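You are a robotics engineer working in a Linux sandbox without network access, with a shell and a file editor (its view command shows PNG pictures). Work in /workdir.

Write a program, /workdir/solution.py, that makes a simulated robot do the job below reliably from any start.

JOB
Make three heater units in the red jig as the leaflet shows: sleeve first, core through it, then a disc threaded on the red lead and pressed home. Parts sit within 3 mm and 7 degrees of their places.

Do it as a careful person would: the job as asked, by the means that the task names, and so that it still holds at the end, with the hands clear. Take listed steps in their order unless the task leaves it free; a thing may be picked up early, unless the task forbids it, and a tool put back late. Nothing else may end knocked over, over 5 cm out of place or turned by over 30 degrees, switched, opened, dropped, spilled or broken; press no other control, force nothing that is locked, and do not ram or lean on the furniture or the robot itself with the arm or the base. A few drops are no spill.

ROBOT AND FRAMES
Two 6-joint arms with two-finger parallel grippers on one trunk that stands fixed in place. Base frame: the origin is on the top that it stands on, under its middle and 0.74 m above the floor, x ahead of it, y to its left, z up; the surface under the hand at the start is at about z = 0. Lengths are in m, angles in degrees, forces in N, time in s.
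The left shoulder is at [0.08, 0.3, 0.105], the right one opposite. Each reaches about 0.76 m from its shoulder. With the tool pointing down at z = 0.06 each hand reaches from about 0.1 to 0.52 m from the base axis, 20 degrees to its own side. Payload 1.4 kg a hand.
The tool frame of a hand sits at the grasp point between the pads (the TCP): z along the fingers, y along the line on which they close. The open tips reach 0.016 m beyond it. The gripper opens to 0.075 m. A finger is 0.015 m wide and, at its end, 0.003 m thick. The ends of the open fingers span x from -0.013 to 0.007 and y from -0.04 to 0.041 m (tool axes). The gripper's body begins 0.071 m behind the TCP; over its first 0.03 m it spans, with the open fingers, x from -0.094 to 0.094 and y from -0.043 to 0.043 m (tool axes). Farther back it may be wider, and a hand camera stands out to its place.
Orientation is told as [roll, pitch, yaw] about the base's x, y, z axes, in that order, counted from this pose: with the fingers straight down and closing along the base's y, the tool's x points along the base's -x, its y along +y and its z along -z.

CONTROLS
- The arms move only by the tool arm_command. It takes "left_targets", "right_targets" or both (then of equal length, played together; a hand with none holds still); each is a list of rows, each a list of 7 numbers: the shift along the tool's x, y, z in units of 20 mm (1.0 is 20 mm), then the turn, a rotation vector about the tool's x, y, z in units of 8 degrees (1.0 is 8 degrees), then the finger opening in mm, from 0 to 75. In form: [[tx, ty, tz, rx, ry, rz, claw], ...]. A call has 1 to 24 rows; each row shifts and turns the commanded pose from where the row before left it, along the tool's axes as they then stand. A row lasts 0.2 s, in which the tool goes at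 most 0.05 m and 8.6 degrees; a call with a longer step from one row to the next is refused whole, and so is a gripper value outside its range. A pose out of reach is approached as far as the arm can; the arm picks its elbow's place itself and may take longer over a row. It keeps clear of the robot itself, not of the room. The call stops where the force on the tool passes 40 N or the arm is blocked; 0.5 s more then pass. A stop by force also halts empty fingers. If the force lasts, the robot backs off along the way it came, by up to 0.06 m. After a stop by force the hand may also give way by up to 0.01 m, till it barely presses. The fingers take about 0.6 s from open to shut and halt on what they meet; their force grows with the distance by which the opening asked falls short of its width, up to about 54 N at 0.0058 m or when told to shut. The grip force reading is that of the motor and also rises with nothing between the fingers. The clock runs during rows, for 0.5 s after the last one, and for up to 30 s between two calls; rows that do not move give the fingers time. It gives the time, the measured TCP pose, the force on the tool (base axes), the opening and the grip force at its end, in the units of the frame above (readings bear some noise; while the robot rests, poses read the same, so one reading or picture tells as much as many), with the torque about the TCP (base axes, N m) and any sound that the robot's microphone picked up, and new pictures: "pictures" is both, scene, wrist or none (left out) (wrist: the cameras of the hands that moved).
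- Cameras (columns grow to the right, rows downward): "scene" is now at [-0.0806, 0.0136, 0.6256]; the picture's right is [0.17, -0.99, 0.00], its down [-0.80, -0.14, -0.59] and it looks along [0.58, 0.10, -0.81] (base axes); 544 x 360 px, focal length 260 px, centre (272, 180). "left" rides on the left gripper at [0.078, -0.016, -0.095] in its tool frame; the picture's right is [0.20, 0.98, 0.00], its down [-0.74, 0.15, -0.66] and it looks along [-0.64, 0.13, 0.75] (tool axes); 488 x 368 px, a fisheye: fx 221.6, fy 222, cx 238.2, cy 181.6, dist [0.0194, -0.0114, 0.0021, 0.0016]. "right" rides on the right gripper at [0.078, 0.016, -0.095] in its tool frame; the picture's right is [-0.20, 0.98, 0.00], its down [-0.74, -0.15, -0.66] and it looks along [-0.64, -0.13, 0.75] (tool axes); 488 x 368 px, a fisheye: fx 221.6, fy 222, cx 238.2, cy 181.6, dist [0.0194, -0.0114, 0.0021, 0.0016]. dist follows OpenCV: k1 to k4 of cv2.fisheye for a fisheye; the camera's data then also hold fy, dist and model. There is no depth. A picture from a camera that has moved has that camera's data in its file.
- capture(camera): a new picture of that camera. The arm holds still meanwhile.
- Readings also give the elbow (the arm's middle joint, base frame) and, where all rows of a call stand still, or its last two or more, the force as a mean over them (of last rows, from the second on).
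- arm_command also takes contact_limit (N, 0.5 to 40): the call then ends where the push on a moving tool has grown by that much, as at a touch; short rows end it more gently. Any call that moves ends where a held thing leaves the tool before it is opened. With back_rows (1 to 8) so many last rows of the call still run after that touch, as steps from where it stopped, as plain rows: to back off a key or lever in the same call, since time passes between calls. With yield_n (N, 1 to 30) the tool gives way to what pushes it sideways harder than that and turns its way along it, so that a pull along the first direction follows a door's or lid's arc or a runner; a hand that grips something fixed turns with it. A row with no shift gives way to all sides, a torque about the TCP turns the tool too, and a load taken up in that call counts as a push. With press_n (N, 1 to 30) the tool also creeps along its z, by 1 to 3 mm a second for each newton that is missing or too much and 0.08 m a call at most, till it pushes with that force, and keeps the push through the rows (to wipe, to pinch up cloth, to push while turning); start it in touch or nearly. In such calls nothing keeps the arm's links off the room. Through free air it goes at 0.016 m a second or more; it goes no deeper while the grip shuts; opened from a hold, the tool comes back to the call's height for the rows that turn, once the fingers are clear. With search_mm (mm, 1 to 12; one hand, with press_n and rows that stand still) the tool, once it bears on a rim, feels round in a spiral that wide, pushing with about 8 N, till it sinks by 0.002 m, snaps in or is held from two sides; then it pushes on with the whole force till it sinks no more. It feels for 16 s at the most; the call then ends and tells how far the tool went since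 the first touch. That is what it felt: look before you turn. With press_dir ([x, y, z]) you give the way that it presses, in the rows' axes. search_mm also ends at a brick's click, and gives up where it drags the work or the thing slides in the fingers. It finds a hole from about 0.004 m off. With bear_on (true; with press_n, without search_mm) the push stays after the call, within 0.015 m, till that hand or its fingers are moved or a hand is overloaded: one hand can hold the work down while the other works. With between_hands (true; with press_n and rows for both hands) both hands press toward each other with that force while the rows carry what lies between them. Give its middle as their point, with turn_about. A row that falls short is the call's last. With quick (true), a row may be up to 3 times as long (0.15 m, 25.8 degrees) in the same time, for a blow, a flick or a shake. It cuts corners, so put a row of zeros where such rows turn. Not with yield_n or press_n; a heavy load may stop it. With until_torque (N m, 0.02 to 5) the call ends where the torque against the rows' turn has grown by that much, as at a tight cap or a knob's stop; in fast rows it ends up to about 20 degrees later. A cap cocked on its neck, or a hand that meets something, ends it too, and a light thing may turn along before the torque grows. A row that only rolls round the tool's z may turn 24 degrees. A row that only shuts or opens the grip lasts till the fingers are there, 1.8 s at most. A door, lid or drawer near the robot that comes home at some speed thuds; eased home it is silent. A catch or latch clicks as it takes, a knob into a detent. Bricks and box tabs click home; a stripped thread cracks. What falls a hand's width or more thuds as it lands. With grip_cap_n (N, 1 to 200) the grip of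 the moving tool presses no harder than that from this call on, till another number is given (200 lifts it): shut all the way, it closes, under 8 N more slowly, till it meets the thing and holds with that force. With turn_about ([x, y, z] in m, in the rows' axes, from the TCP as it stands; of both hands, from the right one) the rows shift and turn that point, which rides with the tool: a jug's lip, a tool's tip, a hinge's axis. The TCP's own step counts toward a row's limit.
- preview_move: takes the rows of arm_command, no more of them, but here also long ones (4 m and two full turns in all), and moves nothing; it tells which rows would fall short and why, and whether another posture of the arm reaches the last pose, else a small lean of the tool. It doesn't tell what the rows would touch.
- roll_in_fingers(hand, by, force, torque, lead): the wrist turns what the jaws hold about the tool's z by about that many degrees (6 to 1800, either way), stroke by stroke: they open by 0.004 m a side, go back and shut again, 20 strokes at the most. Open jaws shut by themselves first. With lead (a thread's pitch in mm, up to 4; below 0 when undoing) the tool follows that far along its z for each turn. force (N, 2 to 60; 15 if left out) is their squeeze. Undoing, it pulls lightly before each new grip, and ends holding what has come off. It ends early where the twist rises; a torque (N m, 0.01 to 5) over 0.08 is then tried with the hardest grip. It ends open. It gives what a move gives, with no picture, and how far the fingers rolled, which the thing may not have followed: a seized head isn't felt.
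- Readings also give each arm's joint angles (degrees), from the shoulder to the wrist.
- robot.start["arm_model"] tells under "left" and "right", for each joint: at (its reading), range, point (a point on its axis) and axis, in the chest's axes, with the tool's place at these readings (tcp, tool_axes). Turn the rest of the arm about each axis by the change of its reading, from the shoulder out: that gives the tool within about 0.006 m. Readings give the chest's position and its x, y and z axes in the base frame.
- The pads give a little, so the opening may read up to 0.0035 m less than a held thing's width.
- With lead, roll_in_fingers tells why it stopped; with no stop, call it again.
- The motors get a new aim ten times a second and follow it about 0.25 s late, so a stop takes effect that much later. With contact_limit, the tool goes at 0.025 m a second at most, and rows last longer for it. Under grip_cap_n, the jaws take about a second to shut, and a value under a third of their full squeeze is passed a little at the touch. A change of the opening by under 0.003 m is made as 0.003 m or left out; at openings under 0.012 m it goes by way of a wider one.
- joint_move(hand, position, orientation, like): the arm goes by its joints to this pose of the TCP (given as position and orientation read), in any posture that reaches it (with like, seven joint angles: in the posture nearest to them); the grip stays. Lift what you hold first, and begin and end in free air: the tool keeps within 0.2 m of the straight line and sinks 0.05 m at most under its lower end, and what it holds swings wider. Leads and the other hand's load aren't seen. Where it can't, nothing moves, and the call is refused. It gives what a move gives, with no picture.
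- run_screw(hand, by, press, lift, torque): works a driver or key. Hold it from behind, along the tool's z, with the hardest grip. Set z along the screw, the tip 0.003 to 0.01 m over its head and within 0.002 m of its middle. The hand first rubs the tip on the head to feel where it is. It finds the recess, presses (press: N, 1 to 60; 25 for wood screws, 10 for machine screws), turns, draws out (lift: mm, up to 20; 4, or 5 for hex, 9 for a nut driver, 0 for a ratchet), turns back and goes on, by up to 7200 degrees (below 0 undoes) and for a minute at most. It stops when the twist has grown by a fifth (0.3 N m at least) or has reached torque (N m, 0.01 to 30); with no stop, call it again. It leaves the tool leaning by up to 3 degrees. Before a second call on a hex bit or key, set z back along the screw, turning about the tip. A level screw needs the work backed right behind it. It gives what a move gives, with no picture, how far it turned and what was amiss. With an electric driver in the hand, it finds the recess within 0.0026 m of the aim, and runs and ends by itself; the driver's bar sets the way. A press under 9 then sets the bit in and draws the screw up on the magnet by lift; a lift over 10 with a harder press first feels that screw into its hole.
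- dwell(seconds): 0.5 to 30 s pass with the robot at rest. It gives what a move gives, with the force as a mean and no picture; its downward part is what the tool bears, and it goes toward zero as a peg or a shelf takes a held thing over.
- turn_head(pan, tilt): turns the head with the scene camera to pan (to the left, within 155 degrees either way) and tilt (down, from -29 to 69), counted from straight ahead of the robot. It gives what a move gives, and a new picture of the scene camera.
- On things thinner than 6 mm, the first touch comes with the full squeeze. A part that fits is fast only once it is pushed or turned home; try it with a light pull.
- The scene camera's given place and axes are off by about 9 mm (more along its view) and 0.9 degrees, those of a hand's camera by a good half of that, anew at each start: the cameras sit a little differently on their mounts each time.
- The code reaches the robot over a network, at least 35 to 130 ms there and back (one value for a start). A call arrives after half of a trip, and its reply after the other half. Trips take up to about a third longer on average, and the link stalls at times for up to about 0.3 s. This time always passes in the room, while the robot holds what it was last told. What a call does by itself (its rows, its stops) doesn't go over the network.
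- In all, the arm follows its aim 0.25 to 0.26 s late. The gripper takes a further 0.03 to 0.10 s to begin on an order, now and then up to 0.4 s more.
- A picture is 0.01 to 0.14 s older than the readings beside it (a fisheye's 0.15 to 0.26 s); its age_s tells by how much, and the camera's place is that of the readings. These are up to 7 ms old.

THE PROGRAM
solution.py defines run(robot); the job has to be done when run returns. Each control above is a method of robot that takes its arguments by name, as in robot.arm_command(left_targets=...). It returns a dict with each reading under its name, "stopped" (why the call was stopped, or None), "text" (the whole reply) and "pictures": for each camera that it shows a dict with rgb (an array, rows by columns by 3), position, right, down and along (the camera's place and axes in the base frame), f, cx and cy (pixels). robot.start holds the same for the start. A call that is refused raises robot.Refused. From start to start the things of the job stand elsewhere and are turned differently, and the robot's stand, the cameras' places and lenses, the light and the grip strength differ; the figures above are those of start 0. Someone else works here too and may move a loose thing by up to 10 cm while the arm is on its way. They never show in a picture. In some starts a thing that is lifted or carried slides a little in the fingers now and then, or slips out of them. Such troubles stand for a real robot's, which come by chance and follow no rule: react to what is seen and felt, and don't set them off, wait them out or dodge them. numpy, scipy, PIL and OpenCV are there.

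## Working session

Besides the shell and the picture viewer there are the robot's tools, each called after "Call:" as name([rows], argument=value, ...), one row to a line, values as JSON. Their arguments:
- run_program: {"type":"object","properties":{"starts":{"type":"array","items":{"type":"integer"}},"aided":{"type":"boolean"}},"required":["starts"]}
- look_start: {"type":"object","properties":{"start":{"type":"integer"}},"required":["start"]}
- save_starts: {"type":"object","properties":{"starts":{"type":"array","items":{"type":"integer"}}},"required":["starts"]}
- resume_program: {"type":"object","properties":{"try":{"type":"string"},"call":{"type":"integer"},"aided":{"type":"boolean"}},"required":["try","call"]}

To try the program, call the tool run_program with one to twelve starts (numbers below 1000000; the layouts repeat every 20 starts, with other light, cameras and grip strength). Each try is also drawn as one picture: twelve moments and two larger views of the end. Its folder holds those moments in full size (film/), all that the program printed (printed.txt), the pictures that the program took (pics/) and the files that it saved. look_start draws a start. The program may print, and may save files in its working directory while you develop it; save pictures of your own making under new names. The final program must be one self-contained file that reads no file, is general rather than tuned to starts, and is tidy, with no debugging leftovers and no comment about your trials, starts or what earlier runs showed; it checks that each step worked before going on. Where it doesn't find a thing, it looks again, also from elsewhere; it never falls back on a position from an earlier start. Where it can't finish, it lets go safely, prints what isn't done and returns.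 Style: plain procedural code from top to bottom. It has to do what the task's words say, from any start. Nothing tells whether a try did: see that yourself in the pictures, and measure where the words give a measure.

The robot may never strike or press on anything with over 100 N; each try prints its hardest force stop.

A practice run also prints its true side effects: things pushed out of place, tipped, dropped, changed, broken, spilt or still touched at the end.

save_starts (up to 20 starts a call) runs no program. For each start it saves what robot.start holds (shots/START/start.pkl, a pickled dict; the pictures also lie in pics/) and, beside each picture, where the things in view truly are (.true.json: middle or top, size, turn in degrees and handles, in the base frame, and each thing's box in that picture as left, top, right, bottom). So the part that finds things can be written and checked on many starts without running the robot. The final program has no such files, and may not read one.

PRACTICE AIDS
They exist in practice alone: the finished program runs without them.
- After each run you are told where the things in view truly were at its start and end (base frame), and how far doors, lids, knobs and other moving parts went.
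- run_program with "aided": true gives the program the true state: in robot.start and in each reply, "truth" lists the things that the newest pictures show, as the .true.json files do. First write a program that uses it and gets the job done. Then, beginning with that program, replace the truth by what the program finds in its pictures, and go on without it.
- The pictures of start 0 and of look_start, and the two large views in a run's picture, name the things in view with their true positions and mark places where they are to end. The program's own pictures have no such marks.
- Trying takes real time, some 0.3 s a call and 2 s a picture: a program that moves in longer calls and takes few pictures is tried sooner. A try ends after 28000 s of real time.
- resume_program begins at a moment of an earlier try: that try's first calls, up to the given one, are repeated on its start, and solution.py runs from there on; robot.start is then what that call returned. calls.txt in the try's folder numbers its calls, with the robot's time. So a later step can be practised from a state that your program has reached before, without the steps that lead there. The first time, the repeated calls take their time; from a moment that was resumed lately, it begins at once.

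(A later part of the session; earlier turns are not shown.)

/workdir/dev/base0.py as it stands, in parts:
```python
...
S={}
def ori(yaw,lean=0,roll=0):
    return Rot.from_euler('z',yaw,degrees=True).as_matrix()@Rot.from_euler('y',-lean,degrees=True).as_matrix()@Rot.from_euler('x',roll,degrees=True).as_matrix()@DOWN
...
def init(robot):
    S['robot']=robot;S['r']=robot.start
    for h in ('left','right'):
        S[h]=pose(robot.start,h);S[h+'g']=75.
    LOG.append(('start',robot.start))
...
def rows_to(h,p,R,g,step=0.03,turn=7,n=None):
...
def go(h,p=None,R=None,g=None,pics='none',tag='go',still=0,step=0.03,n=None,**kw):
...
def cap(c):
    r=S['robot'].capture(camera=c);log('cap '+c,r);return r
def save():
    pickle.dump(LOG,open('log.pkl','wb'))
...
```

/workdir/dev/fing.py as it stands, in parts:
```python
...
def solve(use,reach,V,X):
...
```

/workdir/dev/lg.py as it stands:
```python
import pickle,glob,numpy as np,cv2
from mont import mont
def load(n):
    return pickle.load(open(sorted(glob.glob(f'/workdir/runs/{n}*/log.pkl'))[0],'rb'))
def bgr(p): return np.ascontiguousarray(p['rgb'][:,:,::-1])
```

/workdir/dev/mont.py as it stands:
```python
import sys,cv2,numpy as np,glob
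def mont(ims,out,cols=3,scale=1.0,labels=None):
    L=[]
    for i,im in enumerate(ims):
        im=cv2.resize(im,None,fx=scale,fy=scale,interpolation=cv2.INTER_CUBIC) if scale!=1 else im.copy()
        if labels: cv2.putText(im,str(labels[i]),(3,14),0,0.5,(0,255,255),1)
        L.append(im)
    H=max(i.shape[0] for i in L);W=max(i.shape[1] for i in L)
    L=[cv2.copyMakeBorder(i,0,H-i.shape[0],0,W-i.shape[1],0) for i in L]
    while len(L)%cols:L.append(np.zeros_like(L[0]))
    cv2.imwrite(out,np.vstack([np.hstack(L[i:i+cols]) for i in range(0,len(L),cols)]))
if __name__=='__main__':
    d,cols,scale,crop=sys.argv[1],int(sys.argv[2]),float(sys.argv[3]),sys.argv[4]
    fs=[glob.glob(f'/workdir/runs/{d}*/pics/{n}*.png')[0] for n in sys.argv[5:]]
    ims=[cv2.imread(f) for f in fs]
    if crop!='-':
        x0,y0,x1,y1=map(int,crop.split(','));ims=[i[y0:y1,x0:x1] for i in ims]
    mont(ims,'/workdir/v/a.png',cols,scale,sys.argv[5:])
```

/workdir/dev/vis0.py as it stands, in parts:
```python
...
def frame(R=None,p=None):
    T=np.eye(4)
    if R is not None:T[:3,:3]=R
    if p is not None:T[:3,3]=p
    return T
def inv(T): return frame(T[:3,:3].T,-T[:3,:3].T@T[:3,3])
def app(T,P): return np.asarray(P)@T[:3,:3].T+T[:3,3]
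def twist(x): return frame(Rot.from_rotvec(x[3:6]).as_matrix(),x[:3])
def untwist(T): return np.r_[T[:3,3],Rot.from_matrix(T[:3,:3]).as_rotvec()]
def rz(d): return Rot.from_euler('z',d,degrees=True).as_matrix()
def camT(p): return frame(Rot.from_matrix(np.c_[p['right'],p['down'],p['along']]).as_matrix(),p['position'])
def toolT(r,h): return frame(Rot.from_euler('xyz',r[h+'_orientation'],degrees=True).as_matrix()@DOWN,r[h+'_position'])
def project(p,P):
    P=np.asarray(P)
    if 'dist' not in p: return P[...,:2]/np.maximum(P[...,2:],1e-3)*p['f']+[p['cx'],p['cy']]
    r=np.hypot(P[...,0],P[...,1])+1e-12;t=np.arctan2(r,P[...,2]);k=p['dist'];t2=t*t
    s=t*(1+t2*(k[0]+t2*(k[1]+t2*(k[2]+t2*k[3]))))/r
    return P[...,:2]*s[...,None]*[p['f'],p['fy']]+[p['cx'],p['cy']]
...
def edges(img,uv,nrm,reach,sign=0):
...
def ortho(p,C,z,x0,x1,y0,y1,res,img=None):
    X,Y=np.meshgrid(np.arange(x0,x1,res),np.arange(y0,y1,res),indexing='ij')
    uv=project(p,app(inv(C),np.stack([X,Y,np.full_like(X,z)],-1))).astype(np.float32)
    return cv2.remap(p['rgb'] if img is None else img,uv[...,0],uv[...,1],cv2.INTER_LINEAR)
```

```bash
cd /workdir/dev; cat >> vis0.py <<'EOF'
FINGER=np.array([[6.7,3.1,13],[6.6,7.4,-10.5],[6.3,26.1,-55],[6.2,1,16.3],[-5.9,-0.4,14.7],[-42.4,1.9,-25],[6.5,0,-10],[6.5,0,-70],[6.5,28,-70],[-60,0,-60],[-60,28,-70]])*1e-3
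def clear_mask(p,M,o,margin=3):
    m=np.zeros(p['rgb'].shape[:2],np.uint8)
    cv2.circle(m,(int(p['cx']),int(p['cy'])),238,1,-1);m[:2]=0;m[285:]=0;m[:,:2]=0;m[:,-2:]=0
    for s in(-1,1):
        W=FINGER.copy();W[:,1]=s*(W[:,1]+o/2)
        for part in ([0,1,3,4,6],[1,2,4,5,6,7,8,9,10]):
            Q=W[part];Q=(Q[:,None,None]+np.linspace(0,1,5)[None,None,:,None]*(Q[None,:,None]-Q[:,None,None])).reshape(-1,3)
            cv2.fillConvexPoly(m,cv2.convexHull(np.round(project(p,app(inv(M),Q))).astype(np.int32)),0)
    return cv2.erode(m,np.ones((2*margin+1,)*2,np.uint8))
def box_edges(T,size,step=0.003):
    eye=inv(T)[:3,3];L,W,H=size
    c=np.array([[L,W,0],[-L,W,0],[-L,-W,0],[L,-W,0]])/2;P=[];D=[];K=[]
    for i in range(4):
        a,b=c[i],c[(i+1)%4];n=np.linalg.norm(b-a);d=(b-a)/n;out=np.cross(d,[0,0,1])
        t=np.linspace(0.003,n-0.003,int(n/step))[:,None]
        seen=(eye-a)@out/np.linalg.norm(eye-(a+b)/2)
        if seen<0 or seen>0.12: P.append(a+t*d);D.append(d+0*t);K+=[1 if seen>0 else 0]*len(t)
        if seen>0.3 and H: P.append(a+t*d-[0,0,H]);D.append(d+0*t);K+=[2]*len(t)
    return np.vstack(P),np.vstack(D),np.array(K)
def match(p,img,mask,T,P,D,reach,sign):
    uv=project(p,app(T,P));t=project(p,app(T,P+1e-4*D))-uv;t/=np.linalg.norm(t,axis=1)[:,None];n=t[:,::-1]*[-1,1]
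    ok=cv2.remap(mask,uv[:,0].astype(np.float32),uv[:,1].astype(np.float32),cv2.INTER_NEAREST).ravel()>0
    d,st=edges(img,uv,n,reach,sign)
    return uv+d[:,None]*n,n,st*ok
def fit_box(p,img,mask,T,size,sign,thr,reaches=(8,5,3,2,2),sig=(0.01,0.06)):
    T0=T.copy()
    for reach in reaches:
        P,D,K=box_edges(T,size);q,n,st=match(p,img,mask,T,P,D,reach,sign);w0=(st>thr)*1.
        for k in range(4):
            f=lambda x:((project(p,app(T@twist(x),P))-q)*n).sum(1)
            r=f(np.zeros(6));Jm=np.array([(f(e*1e-6)-r)/1e-6 for e in np.eye(6)]).T
            w=w0/(1+(r/(0.2*reach))**2)/0.4**2;Wp=1/np.repeat(sig,3)**2
            H=Jm.T@(Jm*w[:,None])+np.diag(Wp)
            T=T@twist(-np.linalg.solve(H,Jm.T@(w*r)+Wp*untwist(inv(T0)@T)))
    return T,dict(P=P,K=K,q=q,n=n,w=w0,r=r,st=st,H=H)
def find_rect(score,res,size,yaws,ring=0.008):
    best=(-1e9,)
    k=int((size[0]/2+size[1]/2+ring)/res)+1;g=np.mgrid[-k:k+1,-k:k+1]*res
    for yaw in yaws:
        c,s=np.cos(np.radians(yaw)),np.sin(np.radians(yaw))
        d=np.maximum(np.abs(g[0]*c+g[1]*s)-size[0]/2,np.abs(-g[0]*s+g[1]*c)-size[1]/2)
        t=(d<0)/(d<0).sum()-((d>0)&(d<ring))/((d>0)&(d<ring)).sum()
        m=cv2.filter2D(score,-1,t.astype(np.float32),borderType=cv2.BORDER_CONSTANT);i=np.unravel_index(m.argmax(),m.shape)
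        if m[i]>best[0]:best=(m[i],i[0]*res,i[1]*res,yaw)
    return best
EOF
cat > jig1.py <<'EOF'
from vis0 import *
from lg import *
V,X,M0=pickle.load(open('fing.pkl','rb'))
Ms={}
for h,g in(('right',0),('left',1)):
    M=M0[h]@frame(Rot.from_rotvec(X[g,3:]).as_matrix());M[:3,3]+=X[g,:3];Ms[h]=M
size=np.array([0.17,0.056,0.014])
data=[]
for run,idx in(('004',list(range(16,28))+list(range(41,52))),('003',[61,62,63,64,73])):
  L=load(run)
  for i in idx:
    r=L[i][1]
    if not r['pictures']:continue
    h=list(r['pictures'])[0];p=r['pictures'][h];C=toolT(r,h)@Ms[h]
    f=p['rgb'].astype(np.float32);red=f[...,0]-f[...,1];mask=clear_mask(p,Ms[h],r[h+'_opening'])
    sc=np.clip((red/(f[...,0]+20)-0.2)*6,-1,1)*mask
    b=find_rect(ortho(p,C,0.03,0.26,0.4,-0.14,0.11,0.002,sc.astype(np.float32)),0.002,size,range(-100,-80,2))
    T=inv(C)@frame(rz(b[3]),[0.26+b[1],-0.14+b[2],0.03])
    data.append([run,i,h,p,red,mask,T,r,C])
for rep in range(3):
    obs=[]
    for d in data:
        d[6],o=fit_box(d[3],d[4],d[5],d[6],size,-1,4);obs.append(o)
    A=np.zeros((3,3));B=np.zeros(3)
    for d,o in zip(data,obs):
        f=lambda x:((project(d[3],app(d[6]@twist(x),o['P']*(1+x[6:]/size)))-o['q'])*o['n']).sum(1)
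        r=f(np.zeros(9));Jm=np.array([(f(e*1e-6)-r)/1e-6 for e in np.eye(9)]).T;w=o['w']/(1+(r/0.4)**2)
        H=Jm.T@(Jm*w[:,None])+np.eye(9)*1e-3;g=Jm.T@(w*r);S_=H[6:,:6]@np.linalg.inv(H[:6,:6])
        A+=H[6:,6:]-S_@H[:6,6:];B+=g[6:]-S_@g[:6]
    size[1:]-=np.linalg.solve(A[1:,1:],B[1:]);print(size)
ims=[]
for d,o in zip(data,obs):
    W=d[8]@d[6];e=Rot.from_matrix(W[:3,:3]).as_euler('zyx',degrees=True);g=o['w']>0
    sd=np.sqrt(np.diag(np.linalg.inv(o['H'])))
    print(d[0],d[1],d[2][0],np.round(W[:3,3]*1e3,1),np.round(e,1),g.sum(),'%.2f'%np.median(np.abs(o['r'][g])),np.round(sd[:3]*1e3,2),np.round(np.degrees(sd[3:]),2),np.round(np.array(d[7][d[2]+'_joint angles'])[[0,1,3,4,5,6]]))
    im=ortho(d[3],inv(d[6]),0,-0.1,0.1,-0.04,0.04,0.0005).transpose(1,0,2)[:,:,::-1].copy()
    for x in(-0.055,0,0.055):cv2.circle(im,(int((x+0.1)/0.0005),80),9,(0,255,0),1)
    ims.append(im)
mont(ims[:20],'/workdir/v/a.png',4)
pickle.dump((data,size),open('jig1.pkl','wb'))
EOF
python3 jig1.py
```

```text
[0.17   0.0556 0.0137]
[0.17   0.0554 0.0135]
[0.17   0.0553 0.0134]
004 16 r [321.5 -10.   32. ] [-91.1  -1.2   3. ] 186 0.15 [0.2  0.06 0.1 ] [0.14 0.2  0.11] [42. 31. 78. 71. 90. 42.]
004 17 r [321.3 -11.4  31. ] [-90.5  -1.7   3.9] 184 0.17 [0.25 0.09 0.16] [0.2  0.27 0.12] [44. 33. 75. 72. 90. 24.]
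004 18 r [320.4 -11.1  31.6] [-90.7  -1.    3.2] 126 0.10 [0.12 0.12 0.25] [0.26 0.22 0.1 ] [46. 34. 74. 73. 90.  1.]
004 19 r [320.   -9.2  32.6] [-92.   -0.5   0.8] 68 0.08 [7.99 3.33 6.15] [1.29 2.7  1.41] [ 48.  33.  74.  73.  90. -22.]
004 20 r [311.2   1.1  37.5] [-96.9  -1.8  -6.4] 107 0.36 [0.33 0.17 0.22] [0.26 0.3  0.19] [ 46.  20.  92.  57. 101.  45.]
004 21 r [323.  -12.8  31.1] [-87.2  -4.5   6.2] 114 0.33 [0.38 0.15 0.21] [0.33 0.34 0.34] [46. 19. 94. 53. 97. 26.]
004 22 r [322.8 -10.6  34.1] [-90.8  -0.3   3. ] 186 0.15 [0.06 0.13 0.18] [0.16 0.14 0.1 ] [46. 19. 94. 52. 90.  1.]
004 23 r [322.3 -11.4  34. ] [-90.6  -0.9   2.9] 124 0.15 [0.12 0.11 0.32] [0.41 0.14 0.08] [ 46.  19.  94.  53.  84. -23.]
004 24 r [322.1  -7.7  33.8] [-90.3  -1.3   3.3] 161 0.12 [0.09 0.14 0.3 ] [0.26 0.23 0.11] [46. 18. 84. 63. 90.  1.]
004 25 r [322.5  -7.4  33.1] [-90.6  -1.2   3.3] 204 0.15 [0.17 0.12 0.19] [0.17 0.24 0.14] [46. 18. 83. 64. 96. 25.]
004 26 r [322.9  -7.1  32.8] [-91.   -1.4   3.3] 187 0.09 [0.15 0.1  0.19] [0.18 0.2  0.11] [ 46.  21.  80.  73. 103.  65.]
004 27 r [324.3 -14.3  33.6] [-90.1   0.8   3.4] 94 0.06 [0.38 0.04 0.1 ] [0.24 0.07 0.06] [43. 31. 87. 36. 89. -2.]
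004 41 l [326.5 -14.1  30.7] [-89.4   0.7   1.2] 183 0.13 [0.23 0.08 0.13] [0.15 0.27 0.14] [46. 37. 65. 80. 89. 46.]
004 42 l [326.3 -13.1  31. ] [-89.7   0.2   0.9] 180 0.13 [0.23 0.08 0.14] [0.16 0.28 0.14] [48. 39. 61. 81. 89. 28.]
004 43 l [327.2 -11.8  30.6] [-89.7  -0.5   1.1] 162 0.10 [0.14 0.12 0.26] [0.24 0.19 0.1 ] [50. 41. 58. 82. 89.  5.]
004 44 l [326.9 -11.5  32.1] [-89.6  -0.1   1.5] 148 0.12 [0.08 0.09 0.28] [0.32 0.19 0.08] [ 52.  41.  59.  82.  89. -17.]
004 45 l [328.4 -12.5  29.5] [-89.6   0.8   0.7] 191 0.13 [0.22 0.1  0.11] [0.12 0.22 0.18] [ 51.  27.  80.  65. 100.  50.]
004 46 l [327.7 -13.7  29.4] [-89.1   1.1   1.6] 195 0.15 [0.19 0.12 0.13] [0.13 0.21 0.17] [51. 25. 82. 61. 96. 30.]
004 47 l [327.6 -13.2  29.3] [-89.    1.2   1.6] 190 0.14 [0.09 0.17 0.24] [0.18 0.15 0.11] [51. 25. 83. 59. 90.  6.]
004 48 l [327.   -8.6  31. ] [-89.6   2.2   0.9] 130 0.06 [1.04 0.31 0.6 ] [0.45 0.19 0.11] [ 50.  25.  82.  60.  84. -18.]
004 49 l [327.3 -10.4  28.7] [-89.2   0.3   1.2] 176 0.11 [0.11 0.14 0.28] [0.22 0.22 0.11] [50. 25. 71. 70. 90.  5.]
004 50 l [327.9 -10.2  28.6] [-89.1   0.1   1.1] 198 0.12 [0.19 0.12 0.19] [0.17 0.27 0.16] [50. 26. 69. 73. 96. 30.]
004 51 l [327.7 -10.2  28.8] [-89.2  -0.2   1.1] 182 0.13 [0.15 0.14 0.27] [0.22 0.28 0.15] [ 50.  29.  65.  82. 103.  70.]
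003 61 r [321.5  -8.7  30.6] [-90.4  -2.    3.3] 148 0.09 [0.17 0.09 0.24] [0.27 0.26 0.11] [48. 30. 66. 73. 91.  3.]
003 62 r [322.7 -10.5  31.7] [-90.9  -0.8   3.5] 200 0.12 [0.15 0.09 0.13] [0.13 0.16 0.1 ] [47. 30. 76. 67. 97. 46.]
003 63 r [321.8 -10.9  31.1] [-91.1  -0.9   3.2] 182 0.13 [0.15 0.07 0.14] [0.16 0.17 0.09] [44. 37. 68. 74. 90. 44.]
003 64 r [300.5  -9.4  31.8] [-90.4 -10.9   3.5] 118 0.18 [0.37 0.39 0.23] [0.13 0.24 0.38] [ 64.  10. 111.  39. 125.  57.]
003 73 l [326.1   0.9  27.7] [-90.1   4.   -1.6] 143 0.34 [0.37 0.07 0.21] [0.35 0.09 0.08] [ 26.   0. 113.  43.  51. -55.]
```

View /workdir/v/a.png

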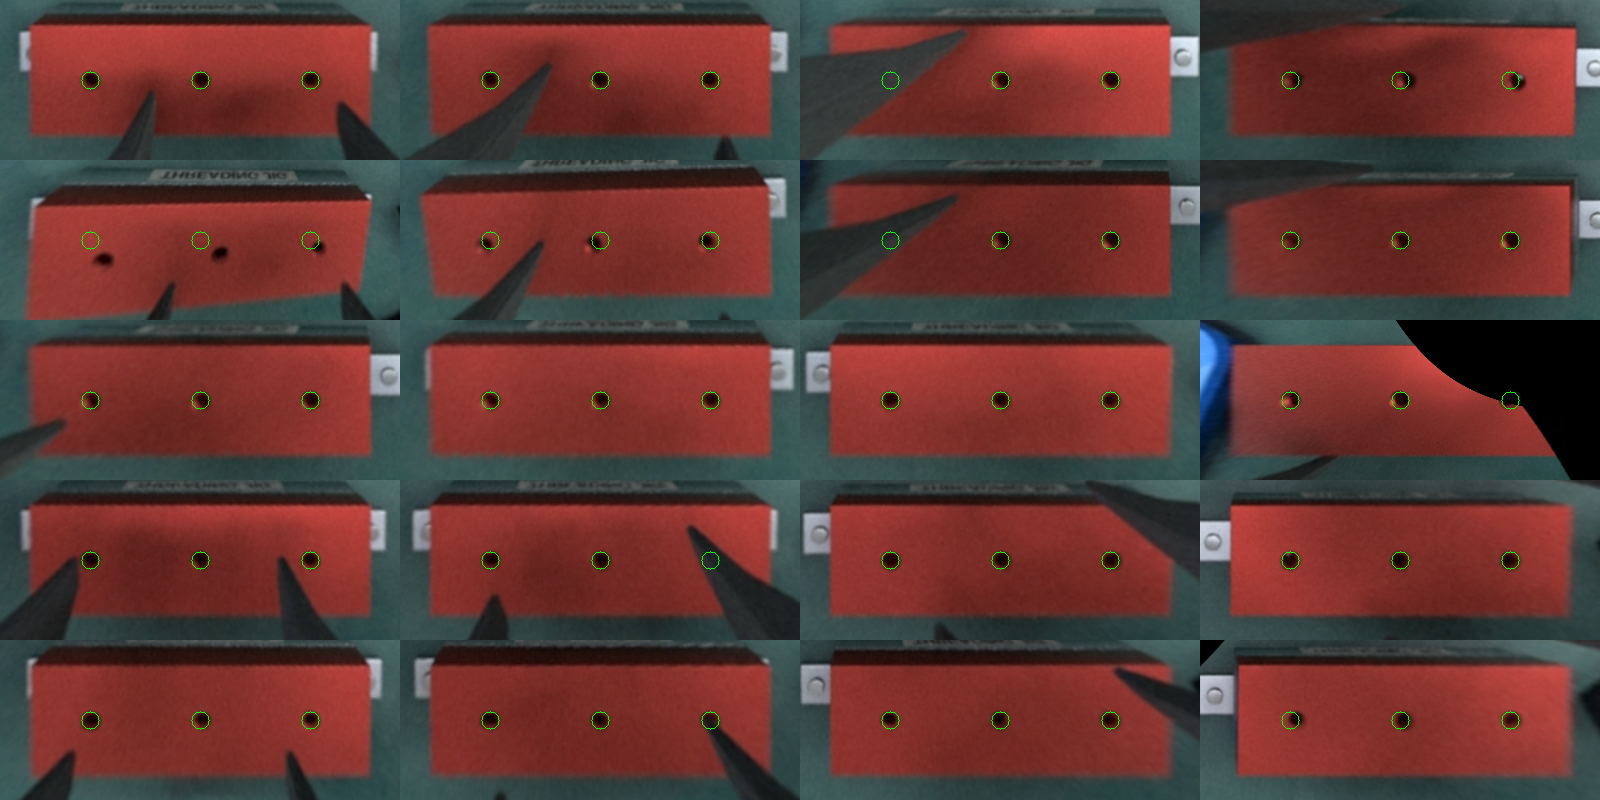

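```bash
cd /workdir/dev
cat > scene1.py <<'EOF'
from vis0 import *
from lg import *
import json
out={}
for i in range(20):
    s=pickle.load(open(f'../shots/{i}/start.pkl','rb'));p=s['pictures']['scene'];C=camT(p)
    f=cv2.GaussianBlur(p['rgb'].astype(np.float32),(0,0),0.6);R,G,B=f.transpose(2,0,1);S=f.sum(2)+30
    red=np.clip((R-np.maximum(G,B))/S*8,0,1);green=np.clip((G-R)/S*12,0,1)
    b=find_rect(ortho(p,C,0.03,0.0,0.6,-0.4,0.6,0.004,red-0.3*green),0.004,(0.17,0.055),range(-130,-50,2),0.02)
    T={}
    for c in ['scene','left','right']:
        for t in json.load(open(f'../shots/{i}/pics/000_{c}.true.json'))['things']: T[(t['name'],tuple(t['centre']))]=t
    g=lambda n:[t for t in T.values() if t['name']==n]
    out[i]=dict(jig=(b[1],b[2]-0.4,b[3]),**{n:(*g(n)[0]['centre'][:2],g(n)[0]['yaw']) for n in('core holder','sleeve holder','shallow disc tray','leaflet') if g(n)})
    ch=g('core holder')[0];tr=g('shallow disc tray')[0]
    print(i,'%.2f'%b[0],np.round(out[i]['jig'],3),'core yaw',[int(t['yaw']-ch['yaw']) for t in g('large core')],[np.round((np.array(t['centre'])-ch['centre'])@rz(ch['yaw'])*1e3)[:2].tolist() for t in g('large core')],[np.round((np.array(t['centre'])-tr['centre'])@rz(tr['yaw'])*1e3)[:2].tolist() for t in g('large disc')], [ (t['centre'][:2]) for t in g('small carton')])
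pickle.dump(out,open('layouts.pkl','wb'))
EOF
python3 scene1.py
```

```text
0 0.87 [  0.336  -0.024 -92.   ] core yaw [-7, 2, 11] [[-52.0, 1.0], [-1.0, -1.0], [51.0, -0.0]] [[-28.0, -44.0], [30.0, -6.0], [-16.0, 49.0]] [[0.697, 0.4], [0.707, -0.42]]
1 0.87 [  0.324   0.084 -92.   ] core yaw [-7, 2, 11] [[-53.0, 1.0], [-1.0, -1.0], [51.0, 1.0]] [[-30.0, -43.0], [30.0, -7.0], [-16.0, 49.0]] [[0.707, -0.32], [0.697, 0.5]]
2 0.96 [  0.32  -0.02 -88.  ] core yaw [-7, 11] [[-52.0, 0.0], [52.0, 1.0]] [[-29.0, -44.0], [31.0, -6.0], [-16.0, 48.0]] [[0.697, 0.4], [0.707, -0.42]]
3 0.90 [  0.18    0.184 -92.   ] core yaw [-7, 2, 11] [[-52.0, 1.0], [-0.0, -1.0], [51.0, 1.0]] [[-29.0, -43.0], [31.0, -7.0], [-16.0, 49.0]] [[0.557, -0.22], [0.547, 0.6]]
4 0.95 [  0.312   0.092 -88.   ] core yaw [-7, 2, 11] [[-53.0, 2.0], [-1.0, -1.0], [50.0, 0.0]] [[-30.0, -44.0], [30.0, -7.0], [-16.0, 48.0]] [[0.707, -0.32], [0.697, 0.5]]
5 0.96 [  0.156   0.232 -92.   ] core yaw [-7, 2, 11] [[-53.0, 1.0], [-1.0, -1.0], [52.0, 1.0]] [] [[0.557, -0.17], [0.547, 0.65]]
6 0.84 [  0.34   -0.024 -92.   ] core yaw [-7, 11] [[-53.0, 1.0], [51.0, 1.0]] [[-30.0, -45.0], [29.0, -6.0], [-17.0, 48.0]] [[0.697, 0.4], [0.707, -0.42]]
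7 0.91 [  0.332   0.08  -88.   ] core yaw [-7, 2, 11] [[-52.0, 0.0], [-1.0, -1.0], [51.0, 1.0]] [[-29.0, -43.0], [30.0, -5.0], [-17.0, 49.0]] [[0.707, -0.32], [0.697, 0.5]]
8 1.02 [  0.22    0.232 -92.   ] core yaw [-7, 2, 11] [[-52.0, 1.0], [-1.0, -1.0], [51.0, 1.0]] [[-30.0, -44.0], [30.0, -7.0], [-16.0, 48.0]] [[0.607, -0.17], [0.597, 0.65]]
9 0.98 [  0.32    0.176 -92.   ] core yaw [-7, 2, 11] [[-52.0, 1.0], [-1.0, -1.0], [51.0, 1.0]] [[-30.0, -45.0], [29.0, -7.0], [-16.0, 48.0]] [[0.707, -0.22], [0.697, 0.6]]
10 0.88 [  0.34    0.084 -88.   ] core yaw [-7, 2, 11] [[-53.0, 1.0], [-1.0, -0.0], [51.0, 1.0]] [[-31.0, -44.0], [29.0, -6.0], [-16.0, 49.0]] [[0.707, -0.32], [0.697, 0.5]]
11 0.99 [  0.232   0.184 -92.   ] core yaw [-7, 2, 11] [[-53.0, 1.0], [-1.0, -1.0], [51.0, 1.0]] [[-30.0, -44.0], [29.0, -6.0], [-17.0, 48.0]] [[0.607, -0.22], [0.597, 0.6]]
12 1.01 [  0.304  -0.012 -92.   ] core yaw [-7, 2, 11] [[-52.0, 0.0], [-1.0, -1.0], [51.0, 1.0]] [[-29.0, -44.0], [30.0, -6.0], [-16.0, 48.0]] [[0.697, 0.4], [0.707, -0.42]]
13 0.90 [  0.34   -0.024 -88.   ] core yaw [-7, 11] [[-52.0, 2.0], [52.0, 0.0]] [[-30.0, -44.0], [30.0, -5.0]] [[0.697, 0.4], [0.707, -0.42]]
14 0.91 [  0.316   0.176 -92.   ] core yaw [-7, 2, 11] [[-52.0, 1.0], [-0.0, -1.0], [52.0, 1.0]] [[-30.0, -44.0]] [[0.707, -0.22], [0.697, 0.6]]
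15 1.00 [  0.156   0.264 -92.   ] core yaw [-7, 11] [[-52.0, 1.0], [51.0, 1.0]] [] [[0.557, -0.17], [0.547, 0.65]]
16 0.95 [  0.304   0.072 -88.   ] core yaw [-7, 2] [[-53.0, 1.0], [-0.0, -1.0]] [[-29.0, -44.0], [29.0, -6.0], [-17.0, 48.0]] [[0.707, -0.32], [0.697, 0.5]]
17 0.92 [  0.336   0.068 -88.   ] core yaw [-7, 2] [[-52.0, 1.0], [-0.0, -1.0]] [[-30.0, -44.0], [29.0, -7.0], [-17.0, 48.0]] [[0.707, -0.32], [0.697, 0.5]]
18 0.89 [  0.316   0.184 -92.   ] core yaw [-7, 2, 11] [[-52.0, 1.0], [-1.0, -0.0], [51.0, 2.0]] [[-29.0, -44.0], [31.0, -6.0], [-16.0, 48.0]] [[0.707, -0.22]]
19 0.98 [  0.316   0.092 -92.   ] core yaw [-7, 2, 11] [[-53.0, 1.0], [-1.0, -1.0], [51.0, -0.0]] [[-30.0, -43.0], [30.0, -6.0], [-16.0, 49.0]] [[0.707, -0.32], [0.697, 0.5]]
```

```bash
cd /workdir/dev; python3 - <<'EOF'
from vis0 import *
import pickle
data,size=pickle.load(open('jig1.pkl','rb'))
for d in data:
    if (d[0],d[1]) in [('004',19),('004',20),('004',21),('003',64),('003',73)]:continue
    h=d[2];Tt=toolT(d[7],h);W=d[8]@d[6];B=inv(W)@Tt
    print(d[0],d[1],h[0],np.round((Tt[:3,3]-rz(-90)@B[:3,3])*1e3,1),np.round(Tt[:3,3]*1e3))
EOF
cat > e3.py <<'EOF'
def run(robot):
    init(robot)
    try:
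        h='left'
        go(h,[0.30,0.3,0.13],ori(0,10))
        for (x,y) in ((0.16,0.30),(0.18,0.30),(0.20,0.30),(0.23,0.30),(0.26,0.3)):
          for z in (0.05,0.11):
            for yaw in (0,-45,-70,-90,90):
              out=''
              for lean in (0,10,20):
                rows=rows_to(h,np.array([0.28,0.3,z]),ori(yaw,lean),20,n=4)
                keep=S[h];S[h]=(np.array([0.28,0.3,z]),ori(yaw,lean))
                rows+=rows_to(h,np.array([x,y,z]),ori(yaw,lean),20,n=4);S[h]=keep
                r=robot.preview_move(left_targets=rows)
                out+=' | '+r['text'][:260].replace('\n',' ')
                if x==0.16 and z==0.05 and yaw==0 and lean==0:print({k:v for k,v in r.items()})
              print(x,z,yaw,out)
        go(h,[0.30,0.12,0.15],ori(-90,50),pics='wrist',still=2)
        go('right',[0.30,-0.12,0.12],ori(0,20),g=9,pics='both',still=5)
        cap('left')
        go('right',[0.30,-0.12,0.12],ori(-90,20),g=9,still=5)
        cap('left')
    finally: save()
EOF
cat base0.py e3.py > ../solution.py
```

```text
004 16 r [320.4 -12.   31.1] [320. -29.  70.]
004 17 r [320.  -14.2  29.9] [320. -29.  70.]
004 18 r [319.6 -13.3  30.6] [320. -30.  70.]
004 22 r [322.4 -12.4  33.1] [320. -31.  69.]
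004 23 r [321.6 -13.2  33. ] [320. -30.  70.]
004 24 r [320.  -12.7  32.6] [320. -30. 120.]
004 25 r [320.5 -12.5  31.9] [319. -30. 121.]
004 26 r [320.5 -12.2  31.6] [320. -30. 120.]
004 27 r [324.2 -14.1  34.4] [398.  16.  30.]
004 41 l [327.1 -15.4  31. ] [309.  -9.  84.]
004 42 l [326.5 -14.   31.1] [310.  -8.  85.]
004 43 l [326.7 -12.9  30.5] [309. -10.  84.]
004 44 l [326.8 -13.   32.2] [309.  -8.  84.]
004 45 l [329.2 -13.2  29.8] [309. -10.  84.]
004 46 l [328.6 -15.6  29.9] [309.  -9.  84.]
004 47 l [328.6 -15.1  29.8] [309.  -9.  85.]
004 48 l [329.   -9.5  31.8] [310.  -9.  84.]
004 49 l [327.7 -12.8  28.9] [310. -10. 134.]
004 50 l [328.  -12.5  28.7] [311.  -9. 136.]
004 51 l [327.3 -12.6  28.8] [311.  -9. 135.]
003 61 r [318.5 -13.9  31.6] [329.   0. 120.]
003 62 r [322.3 -13.5  32.5] [329.  -0.  79.]
003 63 r [321.6 -13.   31.9] [330.   0.  66.]
```

Call:
run_program(starts=[2], aided=true)

```text
start 2: the program ran to its end; ended at 29 s after 156 calls; force stops 0; side effects: none; picture: runs/005_start2/film.png
truly, at the start (base frame, m): large sleeve middle [0.368, -0.18, 0.019], turned -121.0 degrees; large core middle [0.48, -0.168, 0.047], turned -99.0 degrees; large sleeve middle [0.341, -0.225, 0.019], turned -121.0 degrees; large sleeve middle [0.315, -0.269, 0.019], turned -121.0 degrees; large core middle [0.477, -0.272, 0.047], turned -81.0 degrees; large disc middle [0.243, 0.231, 0.008], turned -86.0 degrees; large disc middle [0.287, 0.176, 0.008], turned -86.0 degrees; large disc middle [0.336, 0.228, 0.008], turned -86.0 degrees; sleeve holder middle [0.341, -0.225, 0.008], turned -121.0 degrees; core holder middle [0.478, -0.22, 0.013], turned -92.0 degrees; shallow disc tray middle [0.29, 0.207, 0.008], turned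 -84.0 degrees; small carton middle [0.697, 0.4, 0.05], turned -86.0 degrees; small carton middle [0.707, -0.42, 0.04], turned -93.0 degrees; leaflet middle [0.669, -0.062, 0.133], turned -87.0 degrees
truly, at the end (base frame, m): large sleeve middle [0.368, -0.18, 0.019], turned -121.0 degrees; large core middle [0.48, -0.168, 0.047], turned -99.0 degrees; large sleeve middle [0.341, -0.225, 0.019], turned -121.0 degrees; large core middle [0.477, -0.22, 0.047], turned -90.0 degrees; large sleeve middle [0.315, -0.269, 0.019], turned -121.0 degrees; large core middle [0.477, -0.272, 0.047], turned -81.0 degrees; large disc middle [0.287, 0.176, 0.008], turned -86.0 degrees; sleeve holder middle [0.341, -0.225, 0.008], turned -121.0 degrees; shallow disc tray middle [0.29, 0.207, 0.008], turned -84.0 degrees; core holder middle [0.478, -0.22, 0.013], turned -92.0 degrees; leaflet middle [0.669, -0.062, 0.133], turned -87.0 degrees
 hand would fall short: row 8 (row 8: the arm would meet the robot's body; short by 0.005 m and 0.0 degrees; no clear posture reaches the last pose from here; it does with the tool turned by [-10.0, 11.0, -2.0] degrees about the base axes) | left hand would fall short: row 6, 7, 8 (row 6: the arm would meet the robot's body; short by 0.005 m and 0.0 degrees; no clear posture reaches the last pose from here; it does with the tool turned by [0.0, 15.0, 0.0] degrees about the base axes)
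0.23 0.05 -45  | every row is in reach | every row is in reach | every row is in reach
0.23 0.05 -70  | every row is in reach | every row is in reach | every row is in reach
0.23 0.05 -90  | every row is in reach | every row is in reach | every row is in reach
0.23 0.05 90  | every row is in reach | every row is in reach | every row is in reach
0.23 0.11 0  | every row is in reach | every row is in reach | every row is in reach
0.23 0.11 -45  | every row is in reach | every row is in reach | every row is in reach
0.23 0.11 -70  | every row is in reach | every row is in reach | every row is in reach
0.23 0.11 -90  | every row is in reach | every row is in reach | every row is in reach
0.23 0.11 90  | every row is in reach | every row is in reach | every row is in reach
0.26 0.05 0  | every row is in reach | every row is in reach | every row is in reach
0.26 0.05 -45  | every row is in reach | every row is in reach | every row is in reach
0.26 0.05 -70  | every row is in reach | every row is in reach | every row is in reach
0.26 0.05 -90  | every row is in reach | every row is in reach | every row is in reach
0.26 0.05 90  | every row is in reach | every row is in reach | every row is in reach
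0.26 0.11 0  | every row is in reach | every row is in reach | every row is in reach
0.26 0.11 -45  | every row is in reach | every row is in reach | every row is in reach
0.26 0.11 -70  | every row is in reach | every row is in reach | every row is in reach
0.26 0.11 -90  | every row is in reach | every row is in reach | every row is in reach
0.26 0.11 90  | every row is in reach | every row is in reach | every row is in reach
2 go left t 22.2 p [0.2997 0.1213 0.1498] err mm [-0.3  1.3 -0.2] rot [ 0.  -0.1  0.2] F [-0.9, 0.7, -0.1] o 0.075 0.1 
3 go right t 25.2 p [ 0.2992 -0.1186  0.1201] err mm [-0.8  1.4  0.1] rot [-0.2  0.4  0.4] F [0.3, 0.4, 0.3] o 0.0094 0.1 
5 go right t 28.4 p [ 0.3008 -0.1202  0.1194] err mm [ 0.8 -0.2 -0.6] rot [-0.2  0.2 13.2] F [-1.1, -0.6, 0.3] o 0.0094 0.1
```

```bash
cd /workdir/dev; python3 - <<'EOF'
import re
from lg import *
for l in open('/workdir/runs/005_start2/printed.txt'):
    if l.startswith('{'):print(l[:500])
    if '|' in l and l[:4] in('0.16','0.18','0.2 ','0.23'):
        ps=l.split('|');print(ps[0],[('ok' if 'every row' in p else re.search(r'row \d: ([^;]*);',p).group(1)[-12:]+' '+re.search(r'row ([\d, ]+)',p).group(1)) for p in ps[1:]])
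L=load('005')
ims=[(255*(bgr(L[i][1]['pictures']['left'])/255.)**0.6).astype(np.uint8)[::-1,::-1] for i in (4,6)]
ims.append(cv2.resize(bgr(L[3][1]['pictures']['scene'])[50:234,170:414],None,fx=2,fy=2,interpolation=cv2.INTER_CUBIC))
mont(ims,'/workdir/v/a.png',3,1.2)
EOF
```

```text
{'stopped': None, 'text': "left hand would fall short: row 7, 8 (row 7: the arm would meet the robot's body; short by 0.024 m and 0.0 degrees; no clear posture reaches the last pose from here; it does with the tool turned by [0.0, 30.0, 0.0] degrees about the base axes)", 'left hand would fall short': "row 7, 8 (row 7: the arm would meet the robot's body; short by 0.024 m and 0.0 degrees; no clear posture reaches the last pose from here; it does with the tool turned by [0.0, 30.0, 0.0] degrees a
0.16 0.05 0   ["robot's body 7, 8 ", "robot's body 6, 7, 8 ", "robot's body 5, 6, 7, 8 "]
0.16 0.05 -45   ["robot's body 8 ", "robot's body 8 ", "robot's body 8 "]
0.16 0.05 -70   ["robot's body 8 ", "robot's body 7, 8 ", "robot's body 7, 8 "]
0.16 0.05 -90   ["robot's body 8 ", "robot's body 8 ", "robot's body 8 "]
0.16 0.05 90   ["robot's body 8 ", "robot's body 8 ", "robot's body 8 "]
0.16 0.11 0   ['ok', "robot's body 8 ", "robot's body 7, 8 "]
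0.16 0.11 -45   ['ok', 'ok', 'ok']
0.16 0.11 -70   ["robot's body 8 ", "robot's body 8 ", "robot's body 8 "]
0.16 0.11 -90   ["robot's body 8 ", "robot's body 8 ", "robot's body 8 "]
0.16 0.11 90   ["robot's body 8 ", "robot's body 8 ", "robot's body 8 "]
0.18 0.05 0   ["robot's body 7, 8 ", "robot's body 6, 7, 8 ", "robot's body 5, 6, 7, 8 "]
0.18 0.05 -45   ['ok', 'ok', "robot's body 8 "]
0.18 0.05 -70   ["robot's body 8 ", "robot's body 8 ", "robot's body 8 "]
0.18 0.05 -90   ["robot's body 8 ", "robot's body 8 ", "robot's body 8 "]
0.18 0.05 90   ["robot's body 8 ", "robot's body 8 ", "robot's body 8 "]
0.18 0.11 0   ['ok', 'ok', "robot's body 7, 8 "]
0.18 0.11 -45   ['ok', 'ok', 'ok']
0.18 0.11 -70   ['ok', 'ok', 'ok']
0.18 0.11 -90   ['ok', 'ok', 'ok']
0.18 0.11 90   ['ok', 'ok', 'ok']
0.2 0.05 0   ["robot's body 8 ", "robot's body 7, 8 ", "robot's body 6, 7, 8 "]
0.2 0.05 -45   ['ok', 'ok', 'ok']
0.2 0.05 -70   ['ok', 'ok', 'ok']
0.2 0.05 -90   ['ok', 'ok', 'ok']
0.2 0.05 90   ['ok', 'ok', 'ok']
0.2 0.11 0   ['ok', 'ok', "robot's body 8 "]
0.2 0.11 -45   ['ok', 'ok', 'ok']
0.2 0.11 -70   ['ok', 'ok', 'ok']
0.2 0.11 -90   ['ok', 'ok', 'ok']
0.2 0.11 90   ['ok', 'ok', 'ok']
0.23 0.05 0   ['ok', "robot's body 8 ", "robot's body 6, 7, 8 "]
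0.23 0.05 -45   ['ok', 'ok', 'ok']
0.23 0.05 -70   ['ok', 'ok', 'ok']
0.23 0.05 -90   ['ok', 'ok', 'ok']
0.23 0.05 90   ['ok', 'ok', 'ok']
0.23 0.11 0   ['ok', 'ok', 'ok']
0.23 0.11 -45   ['ok', 'ok', 'ok']
0.23 0.11 -70   ['ok', 'ok', 'ok']
0.23 0.11 -90   ['ok', 'ok', 'ok']
0.23 0.11 90   ['ok', 'ok', 'ok']
```

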